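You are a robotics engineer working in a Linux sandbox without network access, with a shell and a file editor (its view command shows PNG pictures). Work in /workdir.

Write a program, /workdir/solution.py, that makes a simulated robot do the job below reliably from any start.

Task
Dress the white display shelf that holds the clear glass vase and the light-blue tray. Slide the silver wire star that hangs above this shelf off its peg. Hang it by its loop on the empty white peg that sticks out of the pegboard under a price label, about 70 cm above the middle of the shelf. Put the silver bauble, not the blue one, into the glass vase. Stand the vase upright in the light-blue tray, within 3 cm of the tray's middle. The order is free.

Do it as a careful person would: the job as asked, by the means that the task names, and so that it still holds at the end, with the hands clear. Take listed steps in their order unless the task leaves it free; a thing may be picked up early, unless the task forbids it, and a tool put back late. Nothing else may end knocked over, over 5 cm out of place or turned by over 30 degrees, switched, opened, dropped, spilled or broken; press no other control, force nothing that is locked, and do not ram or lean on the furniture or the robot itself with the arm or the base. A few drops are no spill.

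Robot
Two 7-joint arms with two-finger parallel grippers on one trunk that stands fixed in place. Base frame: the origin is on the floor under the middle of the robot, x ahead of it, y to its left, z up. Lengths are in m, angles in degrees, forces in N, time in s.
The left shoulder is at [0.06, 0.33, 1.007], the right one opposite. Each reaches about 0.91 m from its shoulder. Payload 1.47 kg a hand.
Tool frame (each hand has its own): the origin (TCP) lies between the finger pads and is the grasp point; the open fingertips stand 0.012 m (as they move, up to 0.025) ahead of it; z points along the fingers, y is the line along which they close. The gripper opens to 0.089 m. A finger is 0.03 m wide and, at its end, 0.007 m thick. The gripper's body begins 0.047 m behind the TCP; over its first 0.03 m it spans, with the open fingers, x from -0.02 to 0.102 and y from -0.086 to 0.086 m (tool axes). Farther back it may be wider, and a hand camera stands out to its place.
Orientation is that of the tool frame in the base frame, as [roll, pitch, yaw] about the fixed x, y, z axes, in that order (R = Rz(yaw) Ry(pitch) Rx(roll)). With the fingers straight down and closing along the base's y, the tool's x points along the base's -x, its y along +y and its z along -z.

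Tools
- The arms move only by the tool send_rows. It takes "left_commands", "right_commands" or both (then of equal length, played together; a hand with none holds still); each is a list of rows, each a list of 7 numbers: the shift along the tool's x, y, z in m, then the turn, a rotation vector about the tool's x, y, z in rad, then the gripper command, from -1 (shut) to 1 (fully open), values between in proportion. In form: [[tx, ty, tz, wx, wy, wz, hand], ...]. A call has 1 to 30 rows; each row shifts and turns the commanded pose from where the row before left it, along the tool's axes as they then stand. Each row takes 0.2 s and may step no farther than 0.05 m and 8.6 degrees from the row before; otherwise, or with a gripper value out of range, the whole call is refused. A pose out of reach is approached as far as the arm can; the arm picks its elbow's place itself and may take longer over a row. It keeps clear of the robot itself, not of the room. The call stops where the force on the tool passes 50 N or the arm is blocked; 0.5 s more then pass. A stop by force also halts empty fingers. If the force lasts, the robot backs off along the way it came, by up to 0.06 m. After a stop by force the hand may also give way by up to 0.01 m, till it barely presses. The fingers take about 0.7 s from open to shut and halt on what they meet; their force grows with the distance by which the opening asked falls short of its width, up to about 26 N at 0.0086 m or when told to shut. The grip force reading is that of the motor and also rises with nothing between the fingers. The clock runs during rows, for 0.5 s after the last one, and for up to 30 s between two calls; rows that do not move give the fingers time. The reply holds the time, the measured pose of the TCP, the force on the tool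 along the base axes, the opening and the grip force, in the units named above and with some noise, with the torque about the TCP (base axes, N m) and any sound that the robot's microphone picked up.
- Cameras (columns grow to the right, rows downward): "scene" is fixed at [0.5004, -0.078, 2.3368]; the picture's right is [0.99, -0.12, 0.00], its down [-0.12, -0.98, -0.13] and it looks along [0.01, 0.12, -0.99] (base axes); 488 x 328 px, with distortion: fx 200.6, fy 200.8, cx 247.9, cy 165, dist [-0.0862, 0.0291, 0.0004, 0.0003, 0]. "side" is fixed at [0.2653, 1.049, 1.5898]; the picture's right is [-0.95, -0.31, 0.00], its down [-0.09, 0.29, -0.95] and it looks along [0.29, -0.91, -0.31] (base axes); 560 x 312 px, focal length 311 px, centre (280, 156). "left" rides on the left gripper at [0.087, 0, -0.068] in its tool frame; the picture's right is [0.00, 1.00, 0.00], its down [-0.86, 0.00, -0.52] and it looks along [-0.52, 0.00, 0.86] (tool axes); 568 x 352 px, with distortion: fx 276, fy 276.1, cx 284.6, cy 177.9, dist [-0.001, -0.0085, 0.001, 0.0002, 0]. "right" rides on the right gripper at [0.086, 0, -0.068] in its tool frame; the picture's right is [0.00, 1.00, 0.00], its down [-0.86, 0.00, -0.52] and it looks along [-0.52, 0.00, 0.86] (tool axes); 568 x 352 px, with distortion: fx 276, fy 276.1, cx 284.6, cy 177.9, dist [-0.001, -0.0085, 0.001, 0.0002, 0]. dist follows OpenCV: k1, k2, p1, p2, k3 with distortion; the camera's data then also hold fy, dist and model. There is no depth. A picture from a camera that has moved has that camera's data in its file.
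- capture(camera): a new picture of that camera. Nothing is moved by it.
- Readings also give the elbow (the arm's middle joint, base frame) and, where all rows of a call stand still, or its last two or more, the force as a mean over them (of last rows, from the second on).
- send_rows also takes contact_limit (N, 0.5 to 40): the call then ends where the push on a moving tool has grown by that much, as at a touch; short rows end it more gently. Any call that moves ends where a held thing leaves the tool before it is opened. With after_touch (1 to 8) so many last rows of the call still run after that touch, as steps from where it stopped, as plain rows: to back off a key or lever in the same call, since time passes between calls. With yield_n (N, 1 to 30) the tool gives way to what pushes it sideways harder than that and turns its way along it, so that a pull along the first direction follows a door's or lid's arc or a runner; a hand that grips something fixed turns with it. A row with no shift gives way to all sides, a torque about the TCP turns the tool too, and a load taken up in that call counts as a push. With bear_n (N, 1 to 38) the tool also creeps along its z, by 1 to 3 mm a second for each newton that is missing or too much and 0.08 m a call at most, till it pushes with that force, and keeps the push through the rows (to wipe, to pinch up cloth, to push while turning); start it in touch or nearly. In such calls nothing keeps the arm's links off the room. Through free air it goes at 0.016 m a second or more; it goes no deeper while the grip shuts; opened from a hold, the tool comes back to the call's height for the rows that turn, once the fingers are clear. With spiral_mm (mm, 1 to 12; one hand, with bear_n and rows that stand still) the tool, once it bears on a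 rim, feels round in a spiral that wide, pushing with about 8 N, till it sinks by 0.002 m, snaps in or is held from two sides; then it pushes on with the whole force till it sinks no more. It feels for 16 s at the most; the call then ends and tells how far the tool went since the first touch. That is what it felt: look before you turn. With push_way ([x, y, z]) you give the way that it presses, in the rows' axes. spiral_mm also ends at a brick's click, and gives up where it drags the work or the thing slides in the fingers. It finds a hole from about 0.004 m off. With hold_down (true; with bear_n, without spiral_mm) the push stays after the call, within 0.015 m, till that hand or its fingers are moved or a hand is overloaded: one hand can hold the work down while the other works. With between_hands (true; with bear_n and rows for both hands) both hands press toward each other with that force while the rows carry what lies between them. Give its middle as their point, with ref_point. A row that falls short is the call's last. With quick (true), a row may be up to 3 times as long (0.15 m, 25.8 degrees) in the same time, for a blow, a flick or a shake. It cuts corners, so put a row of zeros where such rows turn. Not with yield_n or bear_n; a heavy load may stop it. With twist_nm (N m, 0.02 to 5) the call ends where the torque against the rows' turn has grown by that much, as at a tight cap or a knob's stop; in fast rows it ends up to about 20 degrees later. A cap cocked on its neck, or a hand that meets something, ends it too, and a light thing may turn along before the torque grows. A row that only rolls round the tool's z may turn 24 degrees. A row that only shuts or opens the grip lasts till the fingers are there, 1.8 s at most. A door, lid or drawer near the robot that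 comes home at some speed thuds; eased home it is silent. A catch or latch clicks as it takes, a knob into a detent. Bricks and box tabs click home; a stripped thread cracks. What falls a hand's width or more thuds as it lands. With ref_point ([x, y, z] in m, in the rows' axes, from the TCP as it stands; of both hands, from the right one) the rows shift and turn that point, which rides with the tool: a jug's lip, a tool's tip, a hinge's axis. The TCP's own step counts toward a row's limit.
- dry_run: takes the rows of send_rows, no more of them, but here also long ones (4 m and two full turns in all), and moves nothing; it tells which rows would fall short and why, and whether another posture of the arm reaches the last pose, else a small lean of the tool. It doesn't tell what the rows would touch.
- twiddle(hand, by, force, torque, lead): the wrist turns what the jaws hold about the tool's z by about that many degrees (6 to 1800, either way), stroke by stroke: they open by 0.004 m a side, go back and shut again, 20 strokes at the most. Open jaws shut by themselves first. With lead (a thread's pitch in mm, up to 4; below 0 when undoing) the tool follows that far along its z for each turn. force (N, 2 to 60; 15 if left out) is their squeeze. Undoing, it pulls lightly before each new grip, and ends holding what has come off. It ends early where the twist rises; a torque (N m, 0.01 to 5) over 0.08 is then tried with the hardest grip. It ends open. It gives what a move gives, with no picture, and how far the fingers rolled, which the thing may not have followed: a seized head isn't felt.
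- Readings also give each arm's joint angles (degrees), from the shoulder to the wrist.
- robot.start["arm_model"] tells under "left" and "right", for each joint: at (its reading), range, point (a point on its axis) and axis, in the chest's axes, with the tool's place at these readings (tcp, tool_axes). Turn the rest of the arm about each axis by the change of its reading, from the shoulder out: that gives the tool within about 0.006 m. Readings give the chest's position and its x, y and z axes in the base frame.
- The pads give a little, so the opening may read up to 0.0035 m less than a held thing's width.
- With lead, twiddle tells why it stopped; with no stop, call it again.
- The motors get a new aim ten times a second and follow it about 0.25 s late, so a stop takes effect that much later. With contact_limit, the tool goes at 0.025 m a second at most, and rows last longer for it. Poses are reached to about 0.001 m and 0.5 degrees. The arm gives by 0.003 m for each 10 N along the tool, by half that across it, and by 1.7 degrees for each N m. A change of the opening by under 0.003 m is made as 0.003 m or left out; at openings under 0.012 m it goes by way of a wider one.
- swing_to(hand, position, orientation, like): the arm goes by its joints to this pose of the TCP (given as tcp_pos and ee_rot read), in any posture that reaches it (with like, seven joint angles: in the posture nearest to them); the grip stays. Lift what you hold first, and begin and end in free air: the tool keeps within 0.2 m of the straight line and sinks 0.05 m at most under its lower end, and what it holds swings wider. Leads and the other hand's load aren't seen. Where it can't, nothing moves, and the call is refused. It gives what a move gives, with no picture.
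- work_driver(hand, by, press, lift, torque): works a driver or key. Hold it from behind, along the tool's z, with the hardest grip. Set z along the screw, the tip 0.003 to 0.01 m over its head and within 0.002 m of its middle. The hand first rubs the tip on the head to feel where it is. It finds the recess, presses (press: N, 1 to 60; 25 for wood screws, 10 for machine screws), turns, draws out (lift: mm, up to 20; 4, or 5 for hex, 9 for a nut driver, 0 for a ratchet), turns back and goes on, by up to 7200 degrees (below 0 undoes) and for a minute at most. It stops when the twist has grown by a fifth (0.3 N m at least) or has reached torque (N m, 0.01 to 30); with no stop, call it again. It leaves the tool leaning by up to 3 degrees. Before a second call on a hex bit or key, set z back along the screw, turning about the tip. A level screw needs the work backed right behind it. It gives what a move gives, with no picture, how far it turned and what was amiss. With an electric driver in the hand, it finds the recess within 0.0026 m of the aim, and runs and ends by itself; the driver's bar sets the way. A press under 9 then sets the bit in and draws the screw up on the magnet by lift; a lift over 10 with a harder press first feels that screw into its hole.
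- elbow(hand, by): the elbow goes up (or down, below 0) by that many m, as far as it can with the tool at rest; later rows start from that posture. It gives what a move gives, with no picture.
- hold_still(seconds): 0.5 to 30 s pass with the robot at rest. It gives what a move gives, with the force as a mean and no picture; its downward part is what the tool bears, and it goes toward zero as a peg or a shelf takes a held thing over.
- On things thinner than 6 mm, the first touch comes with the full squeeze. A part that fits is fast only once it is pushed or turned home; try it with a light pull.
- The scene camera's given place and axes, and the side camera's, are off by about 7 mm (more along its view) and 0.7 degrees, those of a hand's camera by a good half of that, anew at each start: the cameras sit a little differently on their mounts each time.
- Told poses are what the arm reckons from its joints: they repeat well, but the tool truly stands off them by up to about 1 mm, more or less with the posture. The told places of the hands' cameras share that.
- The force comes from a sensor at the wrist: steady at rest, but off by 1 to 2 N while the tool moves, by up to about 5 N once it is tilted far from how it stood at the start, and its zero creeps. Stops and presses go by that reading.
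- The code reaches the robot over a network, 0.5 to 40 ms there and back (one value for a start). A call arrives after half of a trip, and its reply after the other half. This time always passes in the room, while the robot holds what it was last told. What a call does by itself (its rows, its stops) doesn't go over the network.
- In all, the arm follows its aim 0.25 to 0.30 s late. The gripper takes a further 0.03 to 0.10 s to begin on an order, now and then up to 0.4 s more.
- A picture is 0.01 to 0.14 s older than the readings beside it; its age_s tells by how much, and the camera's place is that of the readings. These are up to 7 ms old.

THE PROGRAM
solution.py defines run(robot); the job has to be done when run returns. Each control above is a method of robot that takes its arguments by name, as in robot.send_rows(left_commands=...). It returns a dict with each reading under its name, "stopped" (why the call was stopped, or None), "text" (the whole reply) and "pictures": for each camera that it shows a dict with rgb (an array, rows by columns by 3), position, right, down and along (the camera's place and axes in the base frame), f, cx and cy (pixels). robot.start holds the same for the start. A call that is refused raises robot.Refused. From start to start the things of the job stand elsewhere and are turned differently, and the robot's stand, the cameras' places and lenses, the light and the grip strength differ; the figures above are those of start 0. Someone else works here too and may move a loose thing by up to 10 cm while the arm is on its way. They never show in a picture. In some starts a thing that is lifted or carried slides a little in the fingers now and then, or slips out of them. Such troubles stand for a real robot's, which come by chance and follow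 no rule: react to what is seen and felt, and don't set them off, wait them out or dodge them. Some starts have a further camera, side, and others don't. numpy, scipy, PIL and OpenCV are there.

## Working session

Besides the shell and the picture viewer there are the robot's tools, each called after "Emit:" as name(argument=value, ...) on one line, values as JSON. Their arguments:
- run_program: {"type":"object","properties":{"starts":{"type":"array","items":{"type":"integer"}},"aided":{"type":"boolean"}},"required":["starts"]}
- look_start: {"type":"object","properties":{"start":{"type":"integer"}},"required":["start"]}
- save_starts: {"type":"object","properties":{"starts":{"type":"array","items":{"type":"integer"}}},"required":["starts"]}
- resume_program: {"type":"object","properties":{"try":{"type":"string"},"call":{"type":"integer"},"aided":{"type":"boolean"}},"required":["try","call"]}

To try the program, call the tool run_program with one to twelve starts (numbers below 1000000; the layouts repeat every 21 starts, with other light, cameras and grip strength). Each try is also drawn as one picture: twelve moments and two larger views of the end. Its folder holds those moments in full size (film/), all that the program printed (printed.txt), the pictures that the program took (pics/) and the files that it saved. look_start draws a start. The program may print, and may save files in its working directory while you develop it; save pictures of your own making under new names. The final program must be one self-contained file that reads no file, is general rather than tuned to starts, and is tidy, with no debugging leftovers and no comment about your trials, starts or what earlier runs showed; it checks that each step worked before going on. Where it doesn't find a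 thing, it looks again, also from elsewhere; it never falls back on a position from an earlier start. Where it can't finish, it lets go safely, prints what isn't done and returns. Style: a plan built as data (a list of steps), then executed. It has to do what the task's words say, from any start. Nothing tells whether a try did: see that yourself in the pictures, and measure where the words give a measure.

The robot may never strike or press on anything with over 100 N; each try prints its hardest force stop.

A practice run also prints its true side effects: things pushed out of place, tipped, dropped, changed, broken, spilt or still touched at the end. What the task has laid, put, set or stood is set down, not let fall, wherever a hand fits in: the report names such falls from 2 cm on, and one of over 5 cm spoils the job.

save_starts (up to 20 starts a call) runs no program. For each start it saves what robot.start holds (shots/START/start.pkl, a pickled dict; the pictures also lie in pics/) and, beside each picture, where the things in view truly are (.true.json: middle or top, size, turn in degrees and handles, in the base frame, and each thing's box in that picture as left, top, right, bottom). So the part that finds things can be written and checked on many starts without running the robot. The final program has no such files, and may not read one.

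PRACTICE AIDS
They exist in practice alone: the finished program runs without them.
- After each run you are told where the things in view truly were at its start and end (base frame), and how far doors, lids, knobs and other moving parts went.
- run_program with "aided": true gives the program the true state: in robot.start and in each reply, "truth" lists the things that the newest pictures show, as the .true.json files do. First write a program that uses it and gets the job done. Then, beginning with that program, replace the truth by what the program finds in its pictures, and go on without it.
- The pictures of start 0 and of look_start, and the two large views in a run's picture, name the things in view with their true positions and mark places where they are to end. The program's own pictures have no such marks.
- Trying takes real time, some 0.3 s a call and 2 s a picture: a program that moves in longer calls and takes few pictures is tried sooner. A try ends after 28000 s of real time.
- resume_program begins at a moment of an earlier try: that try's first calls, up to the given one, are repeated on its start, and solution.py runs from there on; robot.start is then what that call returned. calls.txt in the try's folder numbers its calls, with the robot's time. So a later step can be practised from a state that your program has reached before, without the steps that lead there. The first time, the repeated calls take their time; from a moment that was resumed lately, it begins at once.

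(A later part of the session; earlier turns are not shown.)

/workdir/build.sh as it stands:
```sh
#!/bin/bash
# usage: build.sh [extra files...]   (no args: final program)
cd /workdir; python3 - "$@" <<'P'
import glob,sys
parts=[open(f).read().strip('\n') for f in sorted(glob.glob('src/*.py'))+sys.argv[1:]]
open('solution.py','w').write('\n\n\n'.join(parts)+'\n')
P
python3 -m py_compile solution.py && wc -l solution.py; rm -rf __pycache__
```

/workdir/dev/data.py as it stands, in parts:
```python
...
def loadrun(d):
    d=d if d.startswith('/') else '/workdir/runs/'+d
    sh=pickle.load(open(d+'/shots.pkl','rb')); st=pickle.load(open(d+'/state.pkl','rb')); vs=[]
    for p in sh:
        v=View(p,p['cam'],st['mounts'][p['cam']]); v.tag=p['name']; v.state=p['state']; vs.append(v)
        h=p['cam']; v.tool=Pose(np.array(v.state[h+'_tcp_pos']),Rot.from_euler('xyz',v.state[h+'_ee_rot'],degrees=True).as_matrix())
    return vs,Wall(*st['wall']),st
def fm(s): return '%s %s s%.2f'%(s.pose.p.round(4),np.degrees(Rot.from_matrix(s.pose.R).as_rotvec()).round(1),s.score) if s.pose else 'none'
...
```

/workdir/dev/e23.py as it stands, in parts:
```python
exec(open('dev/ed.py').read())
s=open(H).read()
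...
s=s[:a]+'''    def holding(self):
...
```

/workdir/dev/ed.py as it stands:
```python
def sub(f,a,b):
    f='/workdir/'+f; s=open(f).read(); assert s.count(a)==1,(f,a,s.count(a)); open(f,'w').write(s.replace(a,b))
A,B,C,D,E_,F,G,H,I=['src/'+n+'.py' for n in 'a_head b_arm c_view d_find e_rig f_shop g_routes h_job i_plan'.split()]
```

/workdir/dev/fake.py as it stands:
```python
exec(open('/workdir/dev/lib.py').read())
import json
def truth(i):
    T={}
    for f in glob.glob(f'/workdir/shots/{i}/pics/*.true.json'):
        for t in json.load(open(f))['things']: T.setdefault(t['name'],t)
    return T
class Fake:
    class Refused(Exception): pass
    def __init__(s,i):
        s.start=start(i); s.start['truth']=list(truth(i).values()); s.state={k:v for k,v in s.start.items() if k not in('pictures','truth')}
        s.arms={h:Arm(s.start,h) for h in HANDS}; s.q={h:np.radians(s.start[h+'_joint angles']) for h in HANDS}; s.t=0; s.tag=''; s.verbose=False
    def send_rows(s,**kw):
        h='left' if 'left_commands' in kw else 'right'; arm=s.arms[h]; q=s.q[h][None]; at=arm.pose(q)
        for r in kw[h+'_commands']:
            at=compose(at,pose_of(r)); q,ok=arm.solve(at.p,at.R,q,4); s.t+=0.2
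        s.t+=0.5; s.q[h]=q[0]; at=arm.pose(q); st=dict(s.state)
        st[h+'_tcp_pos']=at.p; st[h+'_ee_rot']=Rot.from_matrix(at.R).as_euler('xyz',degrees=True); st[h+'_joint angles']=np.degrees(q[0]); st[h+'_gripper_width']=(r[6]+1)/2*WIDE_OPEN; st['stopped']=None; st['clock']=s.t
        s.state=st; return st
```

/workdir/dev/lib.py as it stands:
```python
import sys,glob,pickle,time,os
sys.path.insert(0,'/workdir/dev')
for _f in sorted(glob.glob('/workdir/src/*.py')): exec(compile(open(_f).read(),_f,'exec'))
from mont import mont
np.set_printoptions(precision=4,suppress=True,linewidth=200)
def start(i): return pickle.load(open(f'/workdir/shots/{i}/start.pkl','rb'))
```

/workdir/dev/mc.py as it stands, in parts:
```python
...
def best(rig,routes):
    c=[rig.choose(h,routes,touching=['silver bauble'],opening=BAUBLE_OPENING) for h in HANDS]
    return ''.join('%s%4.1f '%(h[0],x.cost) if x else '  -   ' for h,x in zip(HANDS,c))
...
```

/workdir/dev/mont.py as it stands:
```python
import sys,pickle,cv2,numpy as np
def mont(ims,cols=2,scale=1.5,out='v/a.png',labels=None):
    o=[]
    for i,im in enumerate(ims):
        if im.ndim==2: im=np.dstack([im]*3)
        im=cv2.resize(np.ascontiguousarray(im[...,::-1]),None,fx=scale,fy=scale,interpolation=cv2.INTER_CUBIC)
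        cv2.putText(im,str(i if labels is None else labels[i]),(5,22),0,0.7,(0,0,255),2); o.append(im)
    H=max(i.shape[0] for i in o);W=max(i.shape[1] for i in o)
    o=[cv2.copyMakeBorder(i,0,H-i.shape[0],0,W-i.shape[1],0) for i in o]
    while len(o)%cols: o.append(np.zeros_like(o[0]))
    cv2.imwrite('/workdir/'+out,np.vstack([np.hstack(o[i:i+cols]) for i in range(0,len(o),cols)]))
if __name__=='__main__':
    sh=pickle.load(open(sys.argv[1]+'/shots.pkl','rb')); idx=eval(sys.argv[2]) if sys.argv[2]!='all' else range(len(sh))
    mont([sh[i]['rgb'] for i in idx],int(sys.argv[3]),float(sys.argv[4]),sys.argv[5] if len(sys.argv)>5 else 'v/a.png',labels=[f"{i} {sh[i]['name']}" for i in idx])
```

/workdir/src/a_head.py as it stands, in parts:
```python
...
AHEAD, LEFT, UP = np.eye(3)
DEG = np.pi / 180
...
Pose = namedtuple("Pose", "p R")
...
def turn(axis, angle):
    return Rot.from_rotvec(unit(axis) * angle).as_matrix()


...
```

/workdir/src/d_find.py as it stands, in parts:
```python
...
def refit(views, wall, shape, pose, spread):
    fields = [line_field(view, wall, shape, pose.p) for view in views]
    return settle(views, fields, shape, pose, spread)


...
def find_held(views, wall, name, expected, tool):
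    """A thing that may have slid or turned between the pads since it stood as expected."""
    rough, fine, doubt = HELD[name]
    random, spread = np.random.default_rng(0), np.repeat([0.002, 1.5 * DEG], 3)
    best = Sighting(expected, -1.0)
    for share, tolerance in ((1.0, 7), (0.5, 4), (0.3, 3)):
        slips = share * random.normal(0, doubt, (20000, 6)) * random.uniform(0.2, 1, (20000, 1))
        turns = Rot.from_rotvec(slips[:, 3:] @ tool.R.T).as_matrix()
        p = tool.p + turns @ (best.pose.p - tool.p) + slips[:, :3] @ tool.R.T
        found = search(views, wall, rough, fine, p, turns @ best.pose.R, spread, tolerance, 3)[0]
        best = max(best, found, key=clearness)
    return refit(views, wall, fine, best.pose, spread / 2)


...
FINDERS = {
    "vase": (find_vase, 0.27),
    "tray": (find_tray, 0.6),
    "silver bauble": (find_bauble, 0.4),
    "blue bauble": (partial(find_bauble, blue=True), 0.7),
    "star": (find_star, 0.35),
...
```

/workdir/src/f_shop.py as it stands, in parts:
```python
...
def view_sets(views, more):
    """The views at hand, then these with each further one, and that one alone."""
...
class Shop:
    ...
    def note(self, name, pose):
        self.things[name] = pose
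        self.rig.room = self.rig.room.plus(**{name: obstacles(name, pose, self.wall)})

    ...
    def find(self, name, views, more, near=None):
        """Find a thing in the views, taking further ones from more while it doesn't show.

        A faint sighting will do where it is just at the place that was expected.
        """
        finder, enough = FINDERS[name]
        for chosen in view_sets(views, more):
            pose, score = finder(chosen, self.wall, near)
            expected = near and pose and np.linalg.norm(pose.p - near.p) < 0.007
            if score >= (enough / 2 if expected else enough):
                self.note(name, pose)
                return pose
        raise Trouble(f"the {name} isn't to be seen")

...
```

View /workdir/v/z.png

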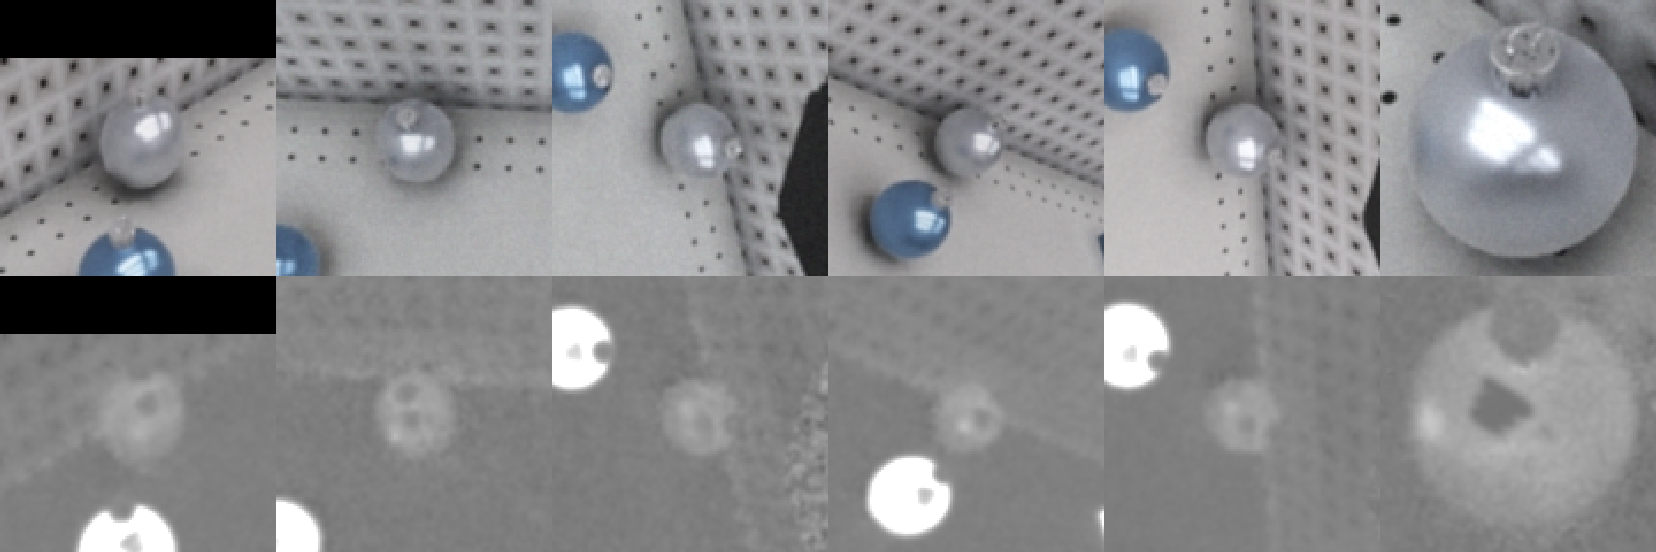

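```bash
cd /workdir; python3 - <<'E'
exec(open('dev/ed.py').read())
sub(D,'''    return refit(views, wall, fine, best.pose, spread / 2)
''','''    fits = [refit(views, wall, fine, pose, spread / 2) for pose in (best.pose, expected)]
    return max(fits, key=clearness)
''')
sub(F,'''        A faint sighting will do where it is just at the place that was expected.
        """
        finder, enough = FINDERS[name]
        for chosen in view_sets(views, more):
            pose, score = finder(chosen, self.wall, near)
            expected = near and pose and np.linalg.norm(pose.p - near.p) < 0.007
            if score >= (enough / 2 if expected else enough):
                self.note(name, pose)
                return pose
''','''        A faint sighting will do just where the thing was before, or where other views had it too.
        """
        finder, enough = FINDERS[name]
        hints = [(near, set())] if near else []
        for chosen in view_sets(views, more):
            pose, score = finder(chosen, self.wall, near)
            if score < enough / 2:
                continue
            if score >= enough or any(np.linalg.norm(pose.p - hint.p) < 0.007
                                      for hint, source in hints if source.isdisjoint(chosen)):
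                self.note(name, pose)
                return pose
            hints.append((pose, set(chosen)))
''')
E
cat > dev/t2.py <<'E'
# would the recurrence rule accept wrong places? all logged finder results in sequence
exec(open('/workdir/dev/lib.py').read())
import re
n=0
for f in sorted(glob.glob('/workdir/runs/0[23]*/log.txt')):
    hints=[];last=None
    for l in open(f):
        if l.startswith('=='): hints=[]
        m=re.match(r'\s+find ([a-z ]+) (\[.*?\]) (\[.*?\]) .* s(-?[\d.]+) ',l)
        if not m or m[1]=='held' or ('bauble' in m[1] and int(f.split('/')[3][:3])<28): continue
        if m[1]!=last: hints=[]
        last=m[1]; ids=set(eval(m[2])); p=np.array(eval(m[3])); s=float(m[4]); e=FINDERS[m[1]][1]
        if s<e/2: continue
        if s<e and any(np.linalg.norm(p-h)<0.007 for h,src in hints if src.isdisjoint(ids)): print(f[14:-8],l.strip()[:110])
        hints.append((p,ids))
E
python3 dev/t2.py
cat > dev/t3.py <<'E'
exec(open('/workdir/dev/data.py').read())
vs,wall,st=loadrun('036_start108'); v=vs[23]
print(fm(find_held([v],wall,'vase',Pose(np.array([0.5465,-0.099,0.7805]),turn(UP,11*DEG)),v.tool)))
E
python3 dev/t3.py
```

```text
028_start2 find tray [29] [0.6568, -0.1102, 0.759] [0.0, 0.0, 91.4] s0.36 0.2s
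029_start16 find tray [30] [0.7399, -0.0386, 0.761] [0.0, -0.0, 135.7] s0.56 0.1s
029_start16 find tray [31] [0.7379, -0.0354, 0.761] [-0.0, 0.0, 135.4] s0.44 0.1s
030_start0 find silver bauble [27] [0.5292, 0.0259, 0.791] [-0.0, 0.0, 0.0] s0.21 0.7s
030_start0 find silver bauble [28] [0.5297, 0.0102, 0.791] [0.0, 0.0, 0.0] s0.28 0.5s
030_start0 find silver bauble [37] [0.5326, 0.0181, 0.791] [0.0, -0.0, -0.0] s0.35 0.5s
030_start17 find silver bauble [74] [0.7019, -0.1391, 0.791] [0.0, 0.0, 0.0] s0.21 0.3s
030_start9 find silver bauble [26] [0.7068, -0.5599, 0.791] [0.0, -0.0, -0.0] s0.33 0.3s
030_start9 find silver bauble [36] [0.7092, -0.564, 0.791] [0.0, -0.0, -0.0] s0.32 0.3s
030_start9 find silver bauble [46] [0.7077, -0.5617, 0.791] [0.0, -0.0, -0.0] s0.37 0.5s
032_start107 find silver bauble [16] [0.75, 0.2061, 0.79] [-0.0, 0.0, 0.0] s0.24 1.0s
032_start107 find silver bauble [17] [0.7547, 0.2044, 0.79] [0.0, 0.0, -0.0] s0.31 0.5s
036_start107 find silver bauble [16] [0.7576, 0.203, 0.79] [0.0, -0.0, -0.0] s0.35 1.6s
036_start107 find silver bauble [17] [0.7545, 0.2069, 0.79] [0.0, -0.0, 0.0] s0.37 1.2s
036_start107 find silver bauble [21] [0.7501, 0.205, 0.79] [0.0, 0.0, 0.0] s0.37 0.6s
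[ 0.5463 -0.0991  0.7804] [-0.4  0.2 10.6] s0.57
```

```bash
cd /workdir; cat > dev/t4.py <<'E'
import glob,re,numpy as np
TH={'vase':0.27,'tray':0.5,'silver bauble':0.4,'blue bauble':0.7,'star':0.35}
n=0
for f in sorted(glob.glob('/workdir/runs/0[123]*/log.txt')):
    t=open(f).read()
    if int(f.split('/')[3][:3]) in (29,30) or int(f.split('/')[3][:3])<15: continue
    last={}; taken=set(); n+=1
    for l in t.split('\n'):
        if l.startswith('== secure_vase') or l.startswith('== carry_vase'): taken.add('vase')
        if l.startswith('== let_bauble'): taken.add('silver bauble')
        if l.startswith('== slide_star'): taken.add('star')
        m=re.match(r'\s+find ([a-z ]+) (\[.*?\]) (\[.*?\]) .* s(-?[\d.]+) ',l)
        if not m or m[1] not in TH or float(m[4])<TH[m[1]] or m[1] in taken: continue
        p=np.array(eval(m[3]))
        if m[1] in last and np.linalg.norm(p-last[m[1]])>0.015: print(f[14:-8],m[1],last[m[1]],p,m[4])
        last[m[1]]=p
print(n)
E
python3 dev/t4.py; ./build.sh; sed -n '/the plan/,$p' solution.py
```

```text
018_start65 silver bauble [0.7525 0.2043 0.79  ] [0.6481 0.3004 0.79  ] 0.76
018_start65 silver bauble [0.6481 0.3004 0.79  ] [0.7517 0.2019 0.79  ] 0.74
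028_start0 blue bauble [0.578  0.2262 0.79  ] [0.696  0.2765 0.79  ] 0.99
028_start13 silver bauble [0.6428 0.2635 0.79  ] [0.5567 0.4282 0.79  ] 0.43
028_start13 silver bauble [0.5567 0.4282 0.79  ] [0.5332 0.3848 0.79  ] 0.46
028_start13 silver bauble [0.5332 0.3848 0.79  ] [0.5442 0.4317 0.79  ] 0.41
028_start13 silver bauble [0.5442 0.4317 0.79  ] [0.5843 0.4558 0.79  ] 0.60
028_start13 silver bauble [0.5843 0.4558 0.79  ] [0.7063 0.2342 0.79  ] 0.75
123
1943 solution.py
        """Where the pixels' rays meet the plane on which that coordinate has that level."""
        rays = np.column_stack([(uv - self.centre) / self.f, np.ones(len(uv))]) @ self.R.T
        return self.eye + rays * ((level - self.eye[axis]) / rays[:, axis])[:, None]

    def homography(self, origin, first, second):
        """From steps along two vectors, starting at origin, to pixels."""
        return self.K @ self.R.T @ np.column_stack([first, second, origin - self.eye])

    def find_holes(self):
        """Centres of the small dark dots."""
        gray = blur(self.gray, 0.7)
        dark = 1 - gray / np.maximum(cv2.morphologyEx(gray, cv2.MORPH_CLOSE, disc(13)), 30)
        weights = np.clip(dark - np.maximum(0.09, 0.5 * cv2.dilate(dark, disc(17))), 0, None)
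        n, labels, stats, _ = cv2.connectedComponentsWithStats(np.uint8(weights > 0))
        centres = np.reshape(ndimage.center_of_mass(weights, labels, range(1, n)), (-1, 2))[:, ::-1]
        box, area = stats[1:, 2:4], stats[1:, 4]
        good = ((area >= 3) & (area > 0.5 * box.prod(1)) & (box.max(1) <= 13)
                & (box.max(1) <= 2.5 * box.min(1)) & (sample(self.free, centres) > 0.99))
        return centres[good]


def holes_on(view, axis, level, reach=0.8):
    """The dots whose rays meet a plane within reach of the camera."""
    points = view.on_plane(view.holes, axis, level)
    within = np.linalg.norm(points - view.eye, axis=1) < reach
    return view.holes[(view.depth(points) > 0) & within]


def regularity(values):
    """Sum of the phases of values within the hole pitch: large if they lie on its grid."""
    return np.exp(2j * np.pi * values / HOLE_PITCH).sum(0)


def wrapped(offsets):
    return (offsets + HOLE_PITCH / 2) % HOLE_PITCH - HOLE_PITCH / 2


def guess_board(view, distances):
    """Strength of the best hole grid in a view, and one hole of that grid."""
    def grid(x):
        return regularity(view.on_plane(holes_on(view, 0, x), 0, x)[:, 1:])

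    x = max(distances, key=lambda x: np.abs(grid(x)).sum())
    return np.abs(grid(x)).mean(), np.r_[x, np.angle(grid(x)) * HOLE_PITCH / (2 * np.pi)]


def grid_errors(view, holes, mount, board):
    """By how many pixels the dots miss the grid through the hole at board."""
    view.set_mount(mount)
    points = view.on_plane(holes, 0, board[0])
    points[:, 1:] -= wrapped(points[:, 1:] - board[1:])
    return view.project(points) - holes


def robust_fit(errors, start, scale):
    return least_squares(errors, start, loss="cauchy", f_scale=scale, x_scale=0.003, max_nfev=30).x


def fit_board(view, near):
    """The board as this view alone has it: camera turn, one hole, and the dots that fit."""
    view.set_mount(np.zeros(6))
    _, board = guess_board(view, near + np.arange(-0.03, 0.03, 0.002))
    holes, x = holes_on(view, 0, board[0]), np.r_[0, 0, 0, board]

    def errors(x):
        return grid_errors(view, holes, np.r_[0, 0, 0, x[:3]], x[3:])

    if len(holes) < 60:
        return x[:3], x[3:], holes[:0]
    for scale in (2.0, 0.5):
        x = robust_fit(lambda x: np.r_[errors(x).ravel(), x[:3] / (0.3 * DEG)], x, scale)
    return x[:3], x[3:], holes[np.abs(errors(x)).max(1) < 0.7]


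def calibrate(views, near):
    """How the cameras truly sit on the hands, and one hole of the pegboard.

    Each view by itself gives the hole grid only up to whole pitches. The cameras' shifts are
    those that bring all views onto one grid.
    """
    fits = [(view, *fit_board(view, near)) for view in views]
    fits = [fit for fit in fits if len(fit[3]) >= 60]
    shifts = np.array(list(itertools.product(np.arange(-0.012, 0.0121, 0.0015), repeat=3)))
    mounts, boards = {}, []
    for hand in HANDS:
        own = [fit for fit in fits if fit[0].hand == hand]
        if len(own) < 3:
            raise Trouble(f"the {hand} camera has seen too little of the pegboard")
        seen = np.array([board + shifts @ view.told.R.T for view, _, board, _ in own])
        mean = np.angle(regularity(seen)) * HOLE_PITCH / (2 * np.pi)
        mean[:, 0] = np.median(seen[..., 0], 0)
        spread = np.minimum(np.abs(wrapped(seen - mean)), 0.006) ** 2
        best = np.argmin(spread.sum((0, 2)) / 0.0015**2 + (shifts**2).sum(1) / 0.004**2)
        mounts[hand] = np.r_[shifts[best], np.median([fit[1] for fit in own], 0)]
        boards.append(mean[best])

    def errors(x):
        own = dict(zip(HANDS, (x[:6], x[6:12])))
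        parts = [grid_errors(view, holes[::len(holes) // 60], own[view.hand], x[12:]).ravel()
                 for view, _, _, holes in fits]
        return np.concatenate(parts + [x[:12] / 0.004])

    x = np.r_[mounts["left"], mounts["right"], boards[0] + wrapped(boards[1] - boards[0]) / 2]
    x = robust_fit(errors, x, 1.0)
    mounts = dict(zip(HANDS, (x[:6], x[6:12])))
    miss = np.percentile(np.abs(errors(x)), 75)
    for view in views:
        view.set_mount(mounts[view.hand])
    if miss > 1.2:
        raise Trouble("the views of the pegboard don't agree")
    return mounts, x[12:]


def shelf_height(views, board_x):
    """The level at which the holes along the shelf's front have the pegboard's pitch."""
    def strength(z):
        total = 0
        for view in views:
            points = view.on_plane(holes_on(view, 2, z, 1.0), 2, z)
            front = np.abs(points[:, 0] - (board_x - SHELF_DEPTH + 0.04)) < 0.035
            total += np.abs(regularity(points[front, 1])) - np.sqrt(front.sum())
        return total

    return max(np.arange(0.55, 0.95, 0.001), key=strength)


# ---------------------------------------------------------------- finding the things

Wall = namedtuple("Wall", "x shelf")
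Sighting = namedtuple("Sighting", "pose score")
clearness = attrgetter("score")

# The tint from which on a thing counts as blue.
BLUE = 0.2


def hexagon(radius, height):
    angles = np.arange(6) * 60 * DEG
    return np.column_stack([radius * np.cos(angles), radius * np.sin(angles), np.full(6, height)])


def closed(corners):
    return list(zip(corners, np.roll(corners, 1, 0)))


def star_wires():
    """The star's wires around its middle as it hangs: outline, spokes and loop."""
    angles, radii = np.arange(10) * 36 * DEG - STAR_LEAN, np.tile([STAR_RADIUS, STAR_RADIUS / 2], 5)
    corners = radii[:, None] * (np.outer(np.sin(angles), LEFT) + np.outer(np.cos(angles), UP))
    spokes = [(side * STAR_BULGE * AHEAD, corner) for side in (-1, 1) for corner in corners]
    loop = [(a * [1, side, 1], b * [1, side, 1]) for side in (-1, 1)
            for a, b in zip(STAR_LOOP, STAR_LOOP[1:])]
    return closed(corners) + spokes + loop


def peg_wires(length):
    """A peg's rod and turned-up tip, from where the rod bends."""
    return [(np.zeros(3), (length - 0.01) * AHEAD), (np.zeros(3), PEG_TIP)]


class Shape:
    """Lines by which a thing is known in a picture: wires, or dark and pale edges of glass."""

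    def __init__(self, lines, spacing, thickness=0.0, pale=()):
        self.thickness = thickness
        self.points, self.ways = along(list(lines) + list(pale), spacing)
        self.tones = np.ones(len(self.points), np.float32)
        self.tones[len(along(lines, spacing)[0]):] = -1


def vase_shape(spacing):
    foot, belly, neck = (hexagon(*ring) for ring in VASE_INSIDE)
    rim = hexagon(*(VASE_INSIDE[-1] + VASE_OUTSIDE[-1]) / 2)
    edges = closed(foot) + closed(belly) + list(zip(foot, belly)) + list(zip(belly, neck))
    return Shape(edges, spacing, pale=closed(rim))


def star_shape(spacing):
    return Shape(star_wires(), spacing, STAR_WIRE)


def without_pattern(view, wall):
    """The picture's relative brightness, less the pegboard's repeating pattern where that shows."""
    if "plain" not in view.maps:
        gray = np.log(np.maximum(blur(view.gray, 0.6), 0.1 * view.level))
        H = view.homography(np.array([wall.x, 0, wall.shelf]), HOLE_PITCH * LEFT, HOLE_PITCH * UP)
        flags = cv2.INTER_CUBIC | cv2.WARP_INVERSE_MAP
        steps = [(1, 0), (0, 1), (1, 1), (1, -1), (2, 1), (1, -2)]
        warps = [H @ [[1, 0, s * a], [0, 1, s * b], [0, 0, 1]] @ np.linalg.inv(H)
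                 for a, b in steps for s in (-1, 1)]
        others = [cv2.warpPerspective(gray, warp, view.size, None, flags, cv2.BORDER_REPLICATE)
                  for warp in warps]
        _, height, ahead = np.moveaxis(view.pixels() @ np.linalg.inv(H).T, -1, 0)
        board = blur(np.float32((ahead > 0) & (height > ahead)), 3)
        view.maps["plain"] = gray - board * np.median(others, 0) - (1 - board) * blur(gray, 6)
    return view.maps["plain"]


def line_field(view, wall, shape, near):
    """Two maps that tell how clearly, and at which doubled angle, lines run through pixels."""
    image, sigma, faint = without_pattern(view, wall), 1.3, 0.008
    if shape.thickness:
        sigma = max(1.2, 0.45 * shape.thickness * view.f / np.linalg.norm(near - view.eye))
        image, faint = -np.minimum(np.abs(image), 0.15), 0.012
    image = blur(image, sigma)
    xx, yy, xy = (cv2.Sobel(image, -1, *order, scale=sigma**2 / 4)
                  for order in ((2, 0), (0, 2), (1, 1)))
    field = np.dstack([yy - xx, -2 * xy])
    return field * (view.free / np.sqrt(blur((field**2).sum(-1), 3 * sigma) + faint**2))[..., None]


def lines_in(view, shape, p, R):
    """Pixels of a shape's points in each pose, and the cosine and sine of their doubled angles."""
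    to_camera = np.float32(view.R.T @ R).transpose(0, 2, 1)
    points = np.float32(shape.points) @ to_camera + np.float32((p - view.eye) @ view.R)[:, None]
    ways = np.float32(shape.ways) @ to_camera
    flat = points[..., :2] / np.maximum(points[..., 2:], 1e-3)
    du, dv = np.moveaxis(ways[..., :2] - flat * ways[..., 2:], -1, 0)
    weight = shape.tones / (du * du + dv * dv + 0.03)
    uv = flat * view.f + np.float32(view.centre)
    return uv, (du * du - dv * dv) * weight, 2 * du * dv * weight


def in_batches(score, p, R, size=2000):
    """The scores of very many poses, worked out a part at a time to save memory."""
    return np.concatenate([score(p[k:k + size], R[k:k + size]) for k in range(0, len(p), size)])


def rough_scores(view, field, shape, p, R, tolerance):
    """How well lines run within some pixels of the shape's, for very many poses."""
    def score(p, R):
        uv, cos, sin = lines_in(view, shape, p, R)
        u, v = np.moveaxis(np.clip(uv + 1.5, 0, np.add(view.size, 1)).astype(int), -1, 0)
        return maps[np.round(np.arctan2(sin, cos) * 4 / np.pi).astype(int), v, u].mean(1)

    angles = np.arange(8) * np.pi / 4
    maps = np.zeros((8, view.size[1] + 2, view.size[0] + 2), np.float32)
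    for layer, angle in zip(maps, angles):
        strength = blur(field @ np.float32([np.cos(angle), np.sin(angle)]), 1.0)
        strength = blur(cv2.dilate(strength, disc(2 * tolerance + 1)), tolerance / 2)
        layer[1:-1, 1:-1] = strength
    maps -= maps.mean(0)
    return in_batches(score, p, R)


def fine_scores(view, field, shape, p, R):
    uv, cos, sin = lines_in(view, shape, p, R)
    seen = cv2.remap(field, uv, None, cv2.INTER_LINEAR)
    return (seen[..., 0] * cos + seen[..., 1] * sin).mean(1)


def climb(score, pose, spread, rounds=12):
    """The best pose near a given one. Spread is the doubt in its three shifts and three turns."""
    random, spread = np.random.default_rng(0), np.array(spread, float)
    best, scatter = np.zeros(6), np.diag(spread)
    for _ in range(rounds):
        tries = best + np.vstack([np.zeros(6), random.normal(size=(300, 6)) @ scatter])
        p, R = pose.p + tries[:, :3], Rot.from_rotvec(tries[:, 3:]).as_matrix() @ pose.R
        scores = score(p, R)
        order = np.argsort(-scores)
        best = tries[order[0]]
        elite = tries[order[:16]] - best
        scatter = np.linalg.cholesky(elite.T @ elite / 16 + np.diag((0.03 * spread) ** 2 + 1e-18)).T
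    return Sighting(Pose(p[order[0]], R[order[0]]), scores[order[0]])


def per_view(total, seen, views):
    """A score summed over views, as a share of what they could have shown."""
    return total / np.maximum(seen, 0.7 * min(len(views), 2))


def settle(views, fields, shape, pose, spread, rounds=12):
    def score(p, R):
        return sum(fine_scores(view, field, shape, p, R) for view, field in zip(views, fields))

    pose, total = climb(score, pose, spread, rounds)
    seen = sum(view.sees(place(pose, shape.points)).mean() for view in views)
    return Sighting(pose, per_view(total, seen, views))


def search(views, wall, rough, fine, p, R, spread, tolerance=4, count=8):
    """The best fits of a shape, beginning from the most promising of many poses."""
    fields = [line_field(view, wall, fine, p.mean(0)) for view in views]
    scores = sum(rough_scores(view, field, rough, p, R, tolerance)
                 for view, field in zip(views, fields))
    found = []
    for _ in range(count):
        i = np.argmax(scores)
        found.append(settle(views, fields, fine, Pose(p[i], R[i]), spread, rounds=6))
        twist = np.abs(R - R[i]).max((1, 2))
        scores[(np.linalg.norm(p - p[i], axis=1) < 0.015) & (twist < 0.2)] = -np.inf
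    return sorted(found, key=clearness, reverse=True)


def refit(views, wall, shape, pose, spread):
    fields = [line_field(view, wall, shape, pose.p) for view in views]
    return settle(views, fields, shape, pose, spread)


def grid(*ranges):
    return np.stack(np.meshgrid(*ranges, indexing="ij"), -1).reshape(-1, len(ranges))


def shelf_area(wall, step, margin, near):
    """Places on the shelf that are that far from its back, and near a pose if one is given."""
    places = grid(np.arange(wall.x - SHELF_DEPTH, wall.x - margin, step),
                  np.arange(-0.9, 0.9, step), [wall.shelf])
    return places[np.linalg.norm((places - near.p)[:, :2], axis=1) <= MOVED] if near else places


def upright_poses(places, yaws):
    return (np.repeat(places, len(yaws), 0),
            np.tile(Rot.from_euler("z", yaws).as_matrix(), (len(places), 1, 1)))


def find_vase(views, wall, near):
    """The upright vase's foot."""
    places = shelf_area(wall, 0.005 if near else 0.008, 0.06, near)
    p, R = upright_poses(places, np.arange(0, 60, 7.5) * DEG)
    found = search(views, wall, vase_shape(0.03), VASE, p, R, [0.004, 0.004, 0, 0, 0, 3 * DEG])
    if near:
        unmoved = Pose(np.r_[near.p[:2], wall.shelf], turn(UP, yaw_of(near)))
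        found.append(refit(views, wall, VASE, unmoved, [0.002, 0.002, 0, 0, 0, DEG]))
< truncated lines 334-1232 >
...tween the fingers")

    def hangs(self):
        """Whether the held thing's weight is on the hand."""
        hand, name, _, _, empty = self.hold
        weight = empty - self.rig.force(hand)[2]
        self.check_hold()
        return weight > WEIGHTS[name] / 2

    def believe(self, pose):
        """Take the held thing to be at this pose now."""
        self.hold = self.hold._replace(grasp=compose(inverse(pose), self.rig.pose(self.hold.hand)))

    def carried(self):
        """Where the held thing is now."""
        hand, name, grasp, *_ = self.hold
        self.shop.note(name, compose(self.rig.pose(hand), inverse(grasp)))
        return self.things[name]

    def carry(self, *poses, **options):
        """Move the held thing through these poses of its own."""
        hand, _, grasp, *_ = self.hold
        touched = self.rig.glide(hand, *[compose(pose, grasp) for pose in poses], **options)
        self.carried()
        self.check_hold()
        return touched

    def pick_path(self, paths, touching):
        """The best of the held thing's paths that the arm can follow from where it is.

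        These are followed by touch, so they may graze the generous bounds of the room's model.
        """
        hand, name, grasp, *_ = self.hold
        routes = [Route(cost, poses[1:]) for cost, poses in carrying([Grasp(0, grasp)], paths)]
        tools = self.rig.go_on(hand, routes, touching, margin=-0.005)
        if not tools:
            raise Trouble(f"there is no free way for the {name}")
        return [compose(tool, inverse(grasp)) for tool in tools[:-1]]

    def regard(self, helped=False):
        """See how the held thing sits in the fingers now, and give that hand's view.

        The other hand looks too, if it is asked to or if one view isn't enough.
        """
        rig, (hand, name, *_) = self.rig, self.hold
        tool, expected, own = rig.pose(hand), self.carried(), rig.picture(hand)
        helper, target = other(hand), expected.p + 0.09 * UP
        from_aside = [(-0.24, 0.27 * SIDES[helper], z) for z in (0.08, 0.2, -0.05)]
        offsets = FROM_ABOVE if name == "vase" else from_aside
        more = self.shop.looks(*[([helper], target, offset, UP) for offset in offsets])
        best = Sighting(expected, 0.25)
        for views in view_sets([own, *itertools.islice(more, int(helped))], more):
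            best = max(best, find_held(views, self.shop.wall, name, expected, tool), key=clearness)
            if best.score > 0.37:
                break
        self.believe(best.pose)
        self.carried()
        self.shop.rest(helper)
        return own

    def release(self):
        """Open the fingers and draw them back."""
        rig, (hand, name, *_) = self.rig, self.hold
        rig.grip(hand, max(OPENINGS[name], rig.width(hand) + 0.015))
        self.hold, rig.load[hand] = None, NO_LOAD
        rig.withdraw(hand)

    # The bauble.

    def mouth(self):
        return self.things["vase"].p + VASE_HEIGHT * UP

    def take_bauble(self):
        rig, name = self.rig, "silver bauble"
        releases = release_routes(self.mouth(), 0.006 * UP, None)
        hands = [hand for hand in HANDS if rig.choose(hand, releases, ["vase"], BAUBLE_OPENING)]
        self.seize(name, hands, lambda: bauble_routes(self.things[name].p), [name])
        hand, _, grasp, home, _ = self.hold
        if abs(rig.width(hand) - 2 * BAUBLE_RADIUS) > 0.004:
            self.release()
            raise Trouble("the bauble isn't well between the fingers")
        self.carry(shifted(home, 0.04 * UP), pace=0.01)
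        rig.load[hand] = np.array([[*inverse(grasp).p, BAUBLE_RADIUS + 0.002]])
        self.shop.forget(name)

    def let_bauble_into_vase(self):
        def routes():
            return release_routes(self.mouth(), held.p, held.R[:, 2])

        hand, held = self.hold.hand, inverse(self.hold.grasp)
        _, (above, lowest, _) = self.reach("vase", [hand], None, routes, ["vase"])
        if self.rig.glide(hand, above, lowest, pace=0.005, touch=4):
            self.rig.glide(hand, above, pace=0.01)
            raise Trouble("the hand met the vase")
        self.check_hold()
        self.release()

    def put_bauble_back(self):
        hand, _, grasp, home, _ = self.hold
        tool = compose(home, grasp)
        self.shop.rest(hand)
        choice = self.rig.choose(hand, [Route(0.0, [shifted(tool, 0.04 * UP)])])
        if not choice:
            raise Trouble("there is no free way back for the bauble")
        self.rig.travel(choice)
        self.put_down()

    def look_into_vase(self):
        target = self.things["vase"].p + 0.12 * UP
        views = list(self.shop.looks((HANDS, target, (-0.01, 0.0, 0.36)),
                                     (HANDS, target, (-0.09, 0.0, 0.34))))
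        self.shop.spot("vase", HANDS, views)
        return views

    def check_bauble(self):
        loose = self.things.get("silver bauble")
        if loose and level_distance(loose, self.things["vase"]) > BAUBLE_RADIUS:
            raise Trouble("the bauble lies on the shelf")
        views = self.look_into_vase()
        vase, tray = self.things["vase"], self.things.get("tray")
        if not shows_bauble(views, vase, on_blue=tray and level_distance(vase, tray) < 0.05):
            raise Trouble("no bauble shows in the vase")
        self.shop.forget("silver bauble")

    # The vase.

    def tray_floor(self):
        return self.things["tray"].p + TRAY_FLOOR * UP

    def take_vase(self):
        def routes():
            paths = vase_paths(self.rig.room, self.things["vase"], self.tray_floor())
            return carrying(vase_grasps(), paths)

        self.seize("vase", HANDS, routes, ["vase"])
        self.carry(shifted(self.hold.home, 0.015 * UP), pace=0.005)

    def vase_over_rim(self):
        inset = TRAY_SIZE / 2 - np.abs(place(inverse(self.things["tray"]), self.carried().p))
        return abs(inset[:2].min()) < VASE_OUTSIDE[0, 0] + 0.006

    def secure_vase(self):
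        """Make sure that the vase hangs on the hand by enough of its wall, for it may have slid.

        Where it can stand free, it is taken anew. On the tray's rim it mustn't be let go.
        """
        for _ in range(5):
            hangs = self.hangs()
            if not hangs:
                self.rig.grip(self.hold.hand, 0.0)
                p, R = self.carried()
                self.believe(Pose(np.r_[p[:2], self.shop.wall.shelf + TRAY_SIZE[2] / 2], R))
            self.regard()
            deep, over_rim = self.hold.grasp.p[2] < VASE_HEIGHT - 0.006, self.vase_over_rim()
            if hangs and (deep or over_rim):
                return
            if over_rim:
                self.carry(shifted(self.carried(), 0.015 * UP), pace=0.005)
            else:
                self.put_down()
                self.take_vase()
        raise Trouble("the vase doesn't stay in the fingers")

    def carry_vase(self, goal):
        """Bring the vase, upright, to just above a place. It is looked to after each jolt."""
        for _ in range(8):
            self.shop.rest(other(self.hold.hand))
            path = self.pick_path(vase_paths(self.rig.room, self.carried(), goal), ["vase"])
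            if not self.carry(*path[1:-1], pace=0.01, touch=4):
                return
            self.secure_vase()
        raise Trouble("the vase keeps being jolted on its way")

    def carry_vase_to_tray(self):
        for _ in range(4):
            self.carry_vase(self.tray_floor())
            tray = self.shop.spot("tray", [other(self.hold.hand)], [self.regard()])
            vase = self.carried()
            if level_distance(vase, tray) < 0.006 and vase.R[2, 2] > np.cos(3.5 * DEG):
                return
        raise Trouble("the vase doesn't come to rest over the tray's middle")

    def set_vase_down(self):
        vase, floor = self.carried(), self.tray_floor()[2]
        if not self.carry(Pose(np.r_[vase.p[:2], floor - 0.015], vase.R), pace=0.002, touch=5):
            raise Trouble("the vase has met no floor")
        if self.carried().p[2] > floor + 0.008:
            raise Trouble("the vase has met something above the tray's floor")
        self.release()

    def put_vase_back(self):
        self.carry_vase(self.hold.home.p)
        self.put_down()

    def check_vase(self):
        tray = self.shop.spot("tray", HANDS, self.look_into_vase())
        if level_distance(self.things["vase"], tray) > 0.02:
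            raise Trouble("the vase doesn't stand in the tray's middle")

    # The star.

    def entries(self, peg):
        return star_entries(self.rig.room, self.shop.wall, self.things[peg])

    def peg_at(self, star):
        """The peg that is nearest to the star's loop."""
        loop, pegs = place(star, STAR_EYE), (self.things["old peg"], self.things["new peg"])
        return min(pegs, key=lambda peg: abs(peg.p - loop)[1])

    def take_star(self):
        def routes():
            star = self.things["star"]
            lifted, free = star_exits(star, self.peg_at(star))
            paths = [Route(cost, [star, lifted, *poses])
                     for cost, poses in star_crossings(free, self.entries("new peg"))]
            return carrying(star_grasps(), paths)

        self.seize("star", HANDS, routes, STAR_AND_PEGS)
        self.carry(shifted(self.hold.home, 0.012 * UP), pace=0.004)
        if not self.hangs():
            self.carry(self.hold.home, pace=0.003, touch=4)
            self.release()
            raise Trouble("the star hasn't come up with the hand")

    def ease_star(self, *poses):
        """Move the star gently through poses. At a touch, back off a little and give False."""
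        start = self.carried()
        if not self.carry(*poses, pace=0.01, touch=3):
            return True
        star = self.carried()
        back = start.p - star.p
        self.carry(shifted(star, back * 0.008 / max(np.linalg.norm(back), 0.008)))
        return False

    def slide_star_off(self):
        """Free the star from the peg that it is on or at, if any."""
        touched = False
        for _ in range(4):
            self.regard(helped=touched)
            star = self.carried()
            peg, eye = self.peg_at(star), place(star, STAR_EYE)
            if abs(eye - peg.p)[1] > 0.05 or eye[0] < peg.p[0] + PEG_TIP[0] - 0.015:
                return
            touched = not self.ease_star(*star_exits(star, peg))
        raise Trouble("the star keeps catching on the peg")

    def bring_star_before(self, peg):
        """Take the star to the front of a peg. Gives the poses that thread it on from there."""
        path = self.pick_path(star_crossings(self.carried(), self.entries(peg)), STAR_AND_PEGS)
        if not self.ease_star(*path[1:4]):
            self.ease_star(shifted(self.carried(), -0.02 * AHEAD))
            raise Trouble("the star has met something on its way")
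        return path[4:]

    def hang_star(self, peg="new peg"):
        rig, hand = self.rig, self.hold.hand
        self.bring_star_before(peg)
        self.regard(helped=True)
        *way, seat = self.bring_star_before(peg)
        if not self.ease_star(*way):
            raise Trouble("the star's loop has met the peg")
        free = rig.force(hand)
        for height in np.arange(0.008, -0.012, -0.001):
            self.carry(shifted(seat, height * UP))
            if rig.force(hand)[2] - free[2] > 0.4 * STAR_WEIGHT:
                return self.release()
        raise Trouble("the peg doesn't take the star's weight")

    def put_star_back(self):
        self.slide_star_off()
        self.hang_star("old peg")

    def check_star(self):
        off = place(self.shop.spot("star"), STAR_APEX) - self.things["new peg"].p
        if off[0] < 0 or np.linalg.norm(off[1:]) > 0.012:
            raise Trouble("the star doesn't hang on the empty peg")

    # After trouble.

    def put_down(self):
        """Lower what the hand holds until it rests on something, and let go of it."""
        p, R = self.carried()
        if not self.carry(Pose(np.r_[p[:2], self.shop.wall.shelf - 0.02], R), pace=0.003, touch=4):
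            raise Trouble(f"there is nothing for the {self.hold.name} to rest on")
        self.release()

    def let_go_if_lost(self):
        """Take back a hand that has lost its thing."""
        if self.hold and not self.holding():
            self.release()


# ---------------------------------------------------------------- the plan

Task = namedtuple("Task", "goal fetch deliver check search put_back waits")
ROUNDS, TRIES = 3, 3


def make_plan(job):
    """The star waits for the rest: on its new peg it is in the way of what goes into the tray."""
    return [
        Task("put the silver bauble into the vase",
             fetch=[job.clear_hands, job.take_bauble],
             deliver=[job.let_bauble_into_vase],
             check=job.check_bauble,
             search=[job.clear_hands, partial(job.shop.scan_shelf, LOOSE)],
             put_back=job.put_bauble_back, waits=False),
        Task("stand the vase in the middle of the tray",
             fetch=[job.clear_hands, job.take_vase],
             deliver=[job.secure_vase, job.carry_vase_to_tray, job.set_vase_down],
             check=job.check_vase,
             search=[job.clear_hands,
                     partial(job.shop.scan_shelf, ("vase", "tray", "blue bauble"))],
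             put_back=job.put_vase_back, waits=False),
        Task("hang the star on the empty peg",
             fetch=[job.clear_hands, job.take_star],
             deliver=[job.slide_star_off, job.hang_star],
             check=job.check_star,
             search=[],
             put_back=job.put_star_back, waits=True),
    ]


def succeeds(*steps):
    """Run steps until one has trouble, and tell whether all went well."""
    try:
        for step in steps:
            step()
    except Trouble as trouble:
        print(f"Trouble: {trouble}.")
        return False
    return True


def carry_out(job, task):
    """Try a task a few times, and leave nothing in the hands."""
    for _ in range(TRIES):
        if succeeds(*([] if job.hold else task.fetch), *task.deliver, task.check):
            return True
        succeeds(job.let_go_if_lost)
        if not job.hold and succeeds(*task.search, task.check):
            return True
    for last_resort in (task.put_back, job.put_down, job.let_go_if_lost):
        if job.hold:
            succeeds(last_resort)
    return False


def run(robot):
    job = Job(robot)
    undone = make_plan(job)
    if succeeds(job.shop.survey):
        for rounds_left in reversed(range(ROUNDS)):
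            for task in list(undone):
                waiting = task.waits and rounds_left > 1 and len(undone) > 1
                if not waiting and not job.hold and carry_out(job, task):
                    undone.remove(task)
        if not succeeds(job.clear_hands):
            print("Not done: take the hands clear.")
    for task in undone:
        print(f"Not done: {task.goal}.")
```

```bash
cd /workdir; ./build.sh; wc -l solution.py; python3 -c "import ast;ast.parse(open('solution.py').read())"; md5sum solution.py; grep -n "open(\|pickle\|truth" solution.py; free -m
```

```text
1943 solution.py
1943 solution.py
6d7baa41cc5318925b5ed0277da6fdac  solution.py
               total        used        free      shared  buff/cache   available
Mem:            3984         307        3758          13          85        3677
Swap:              0           0           0
```

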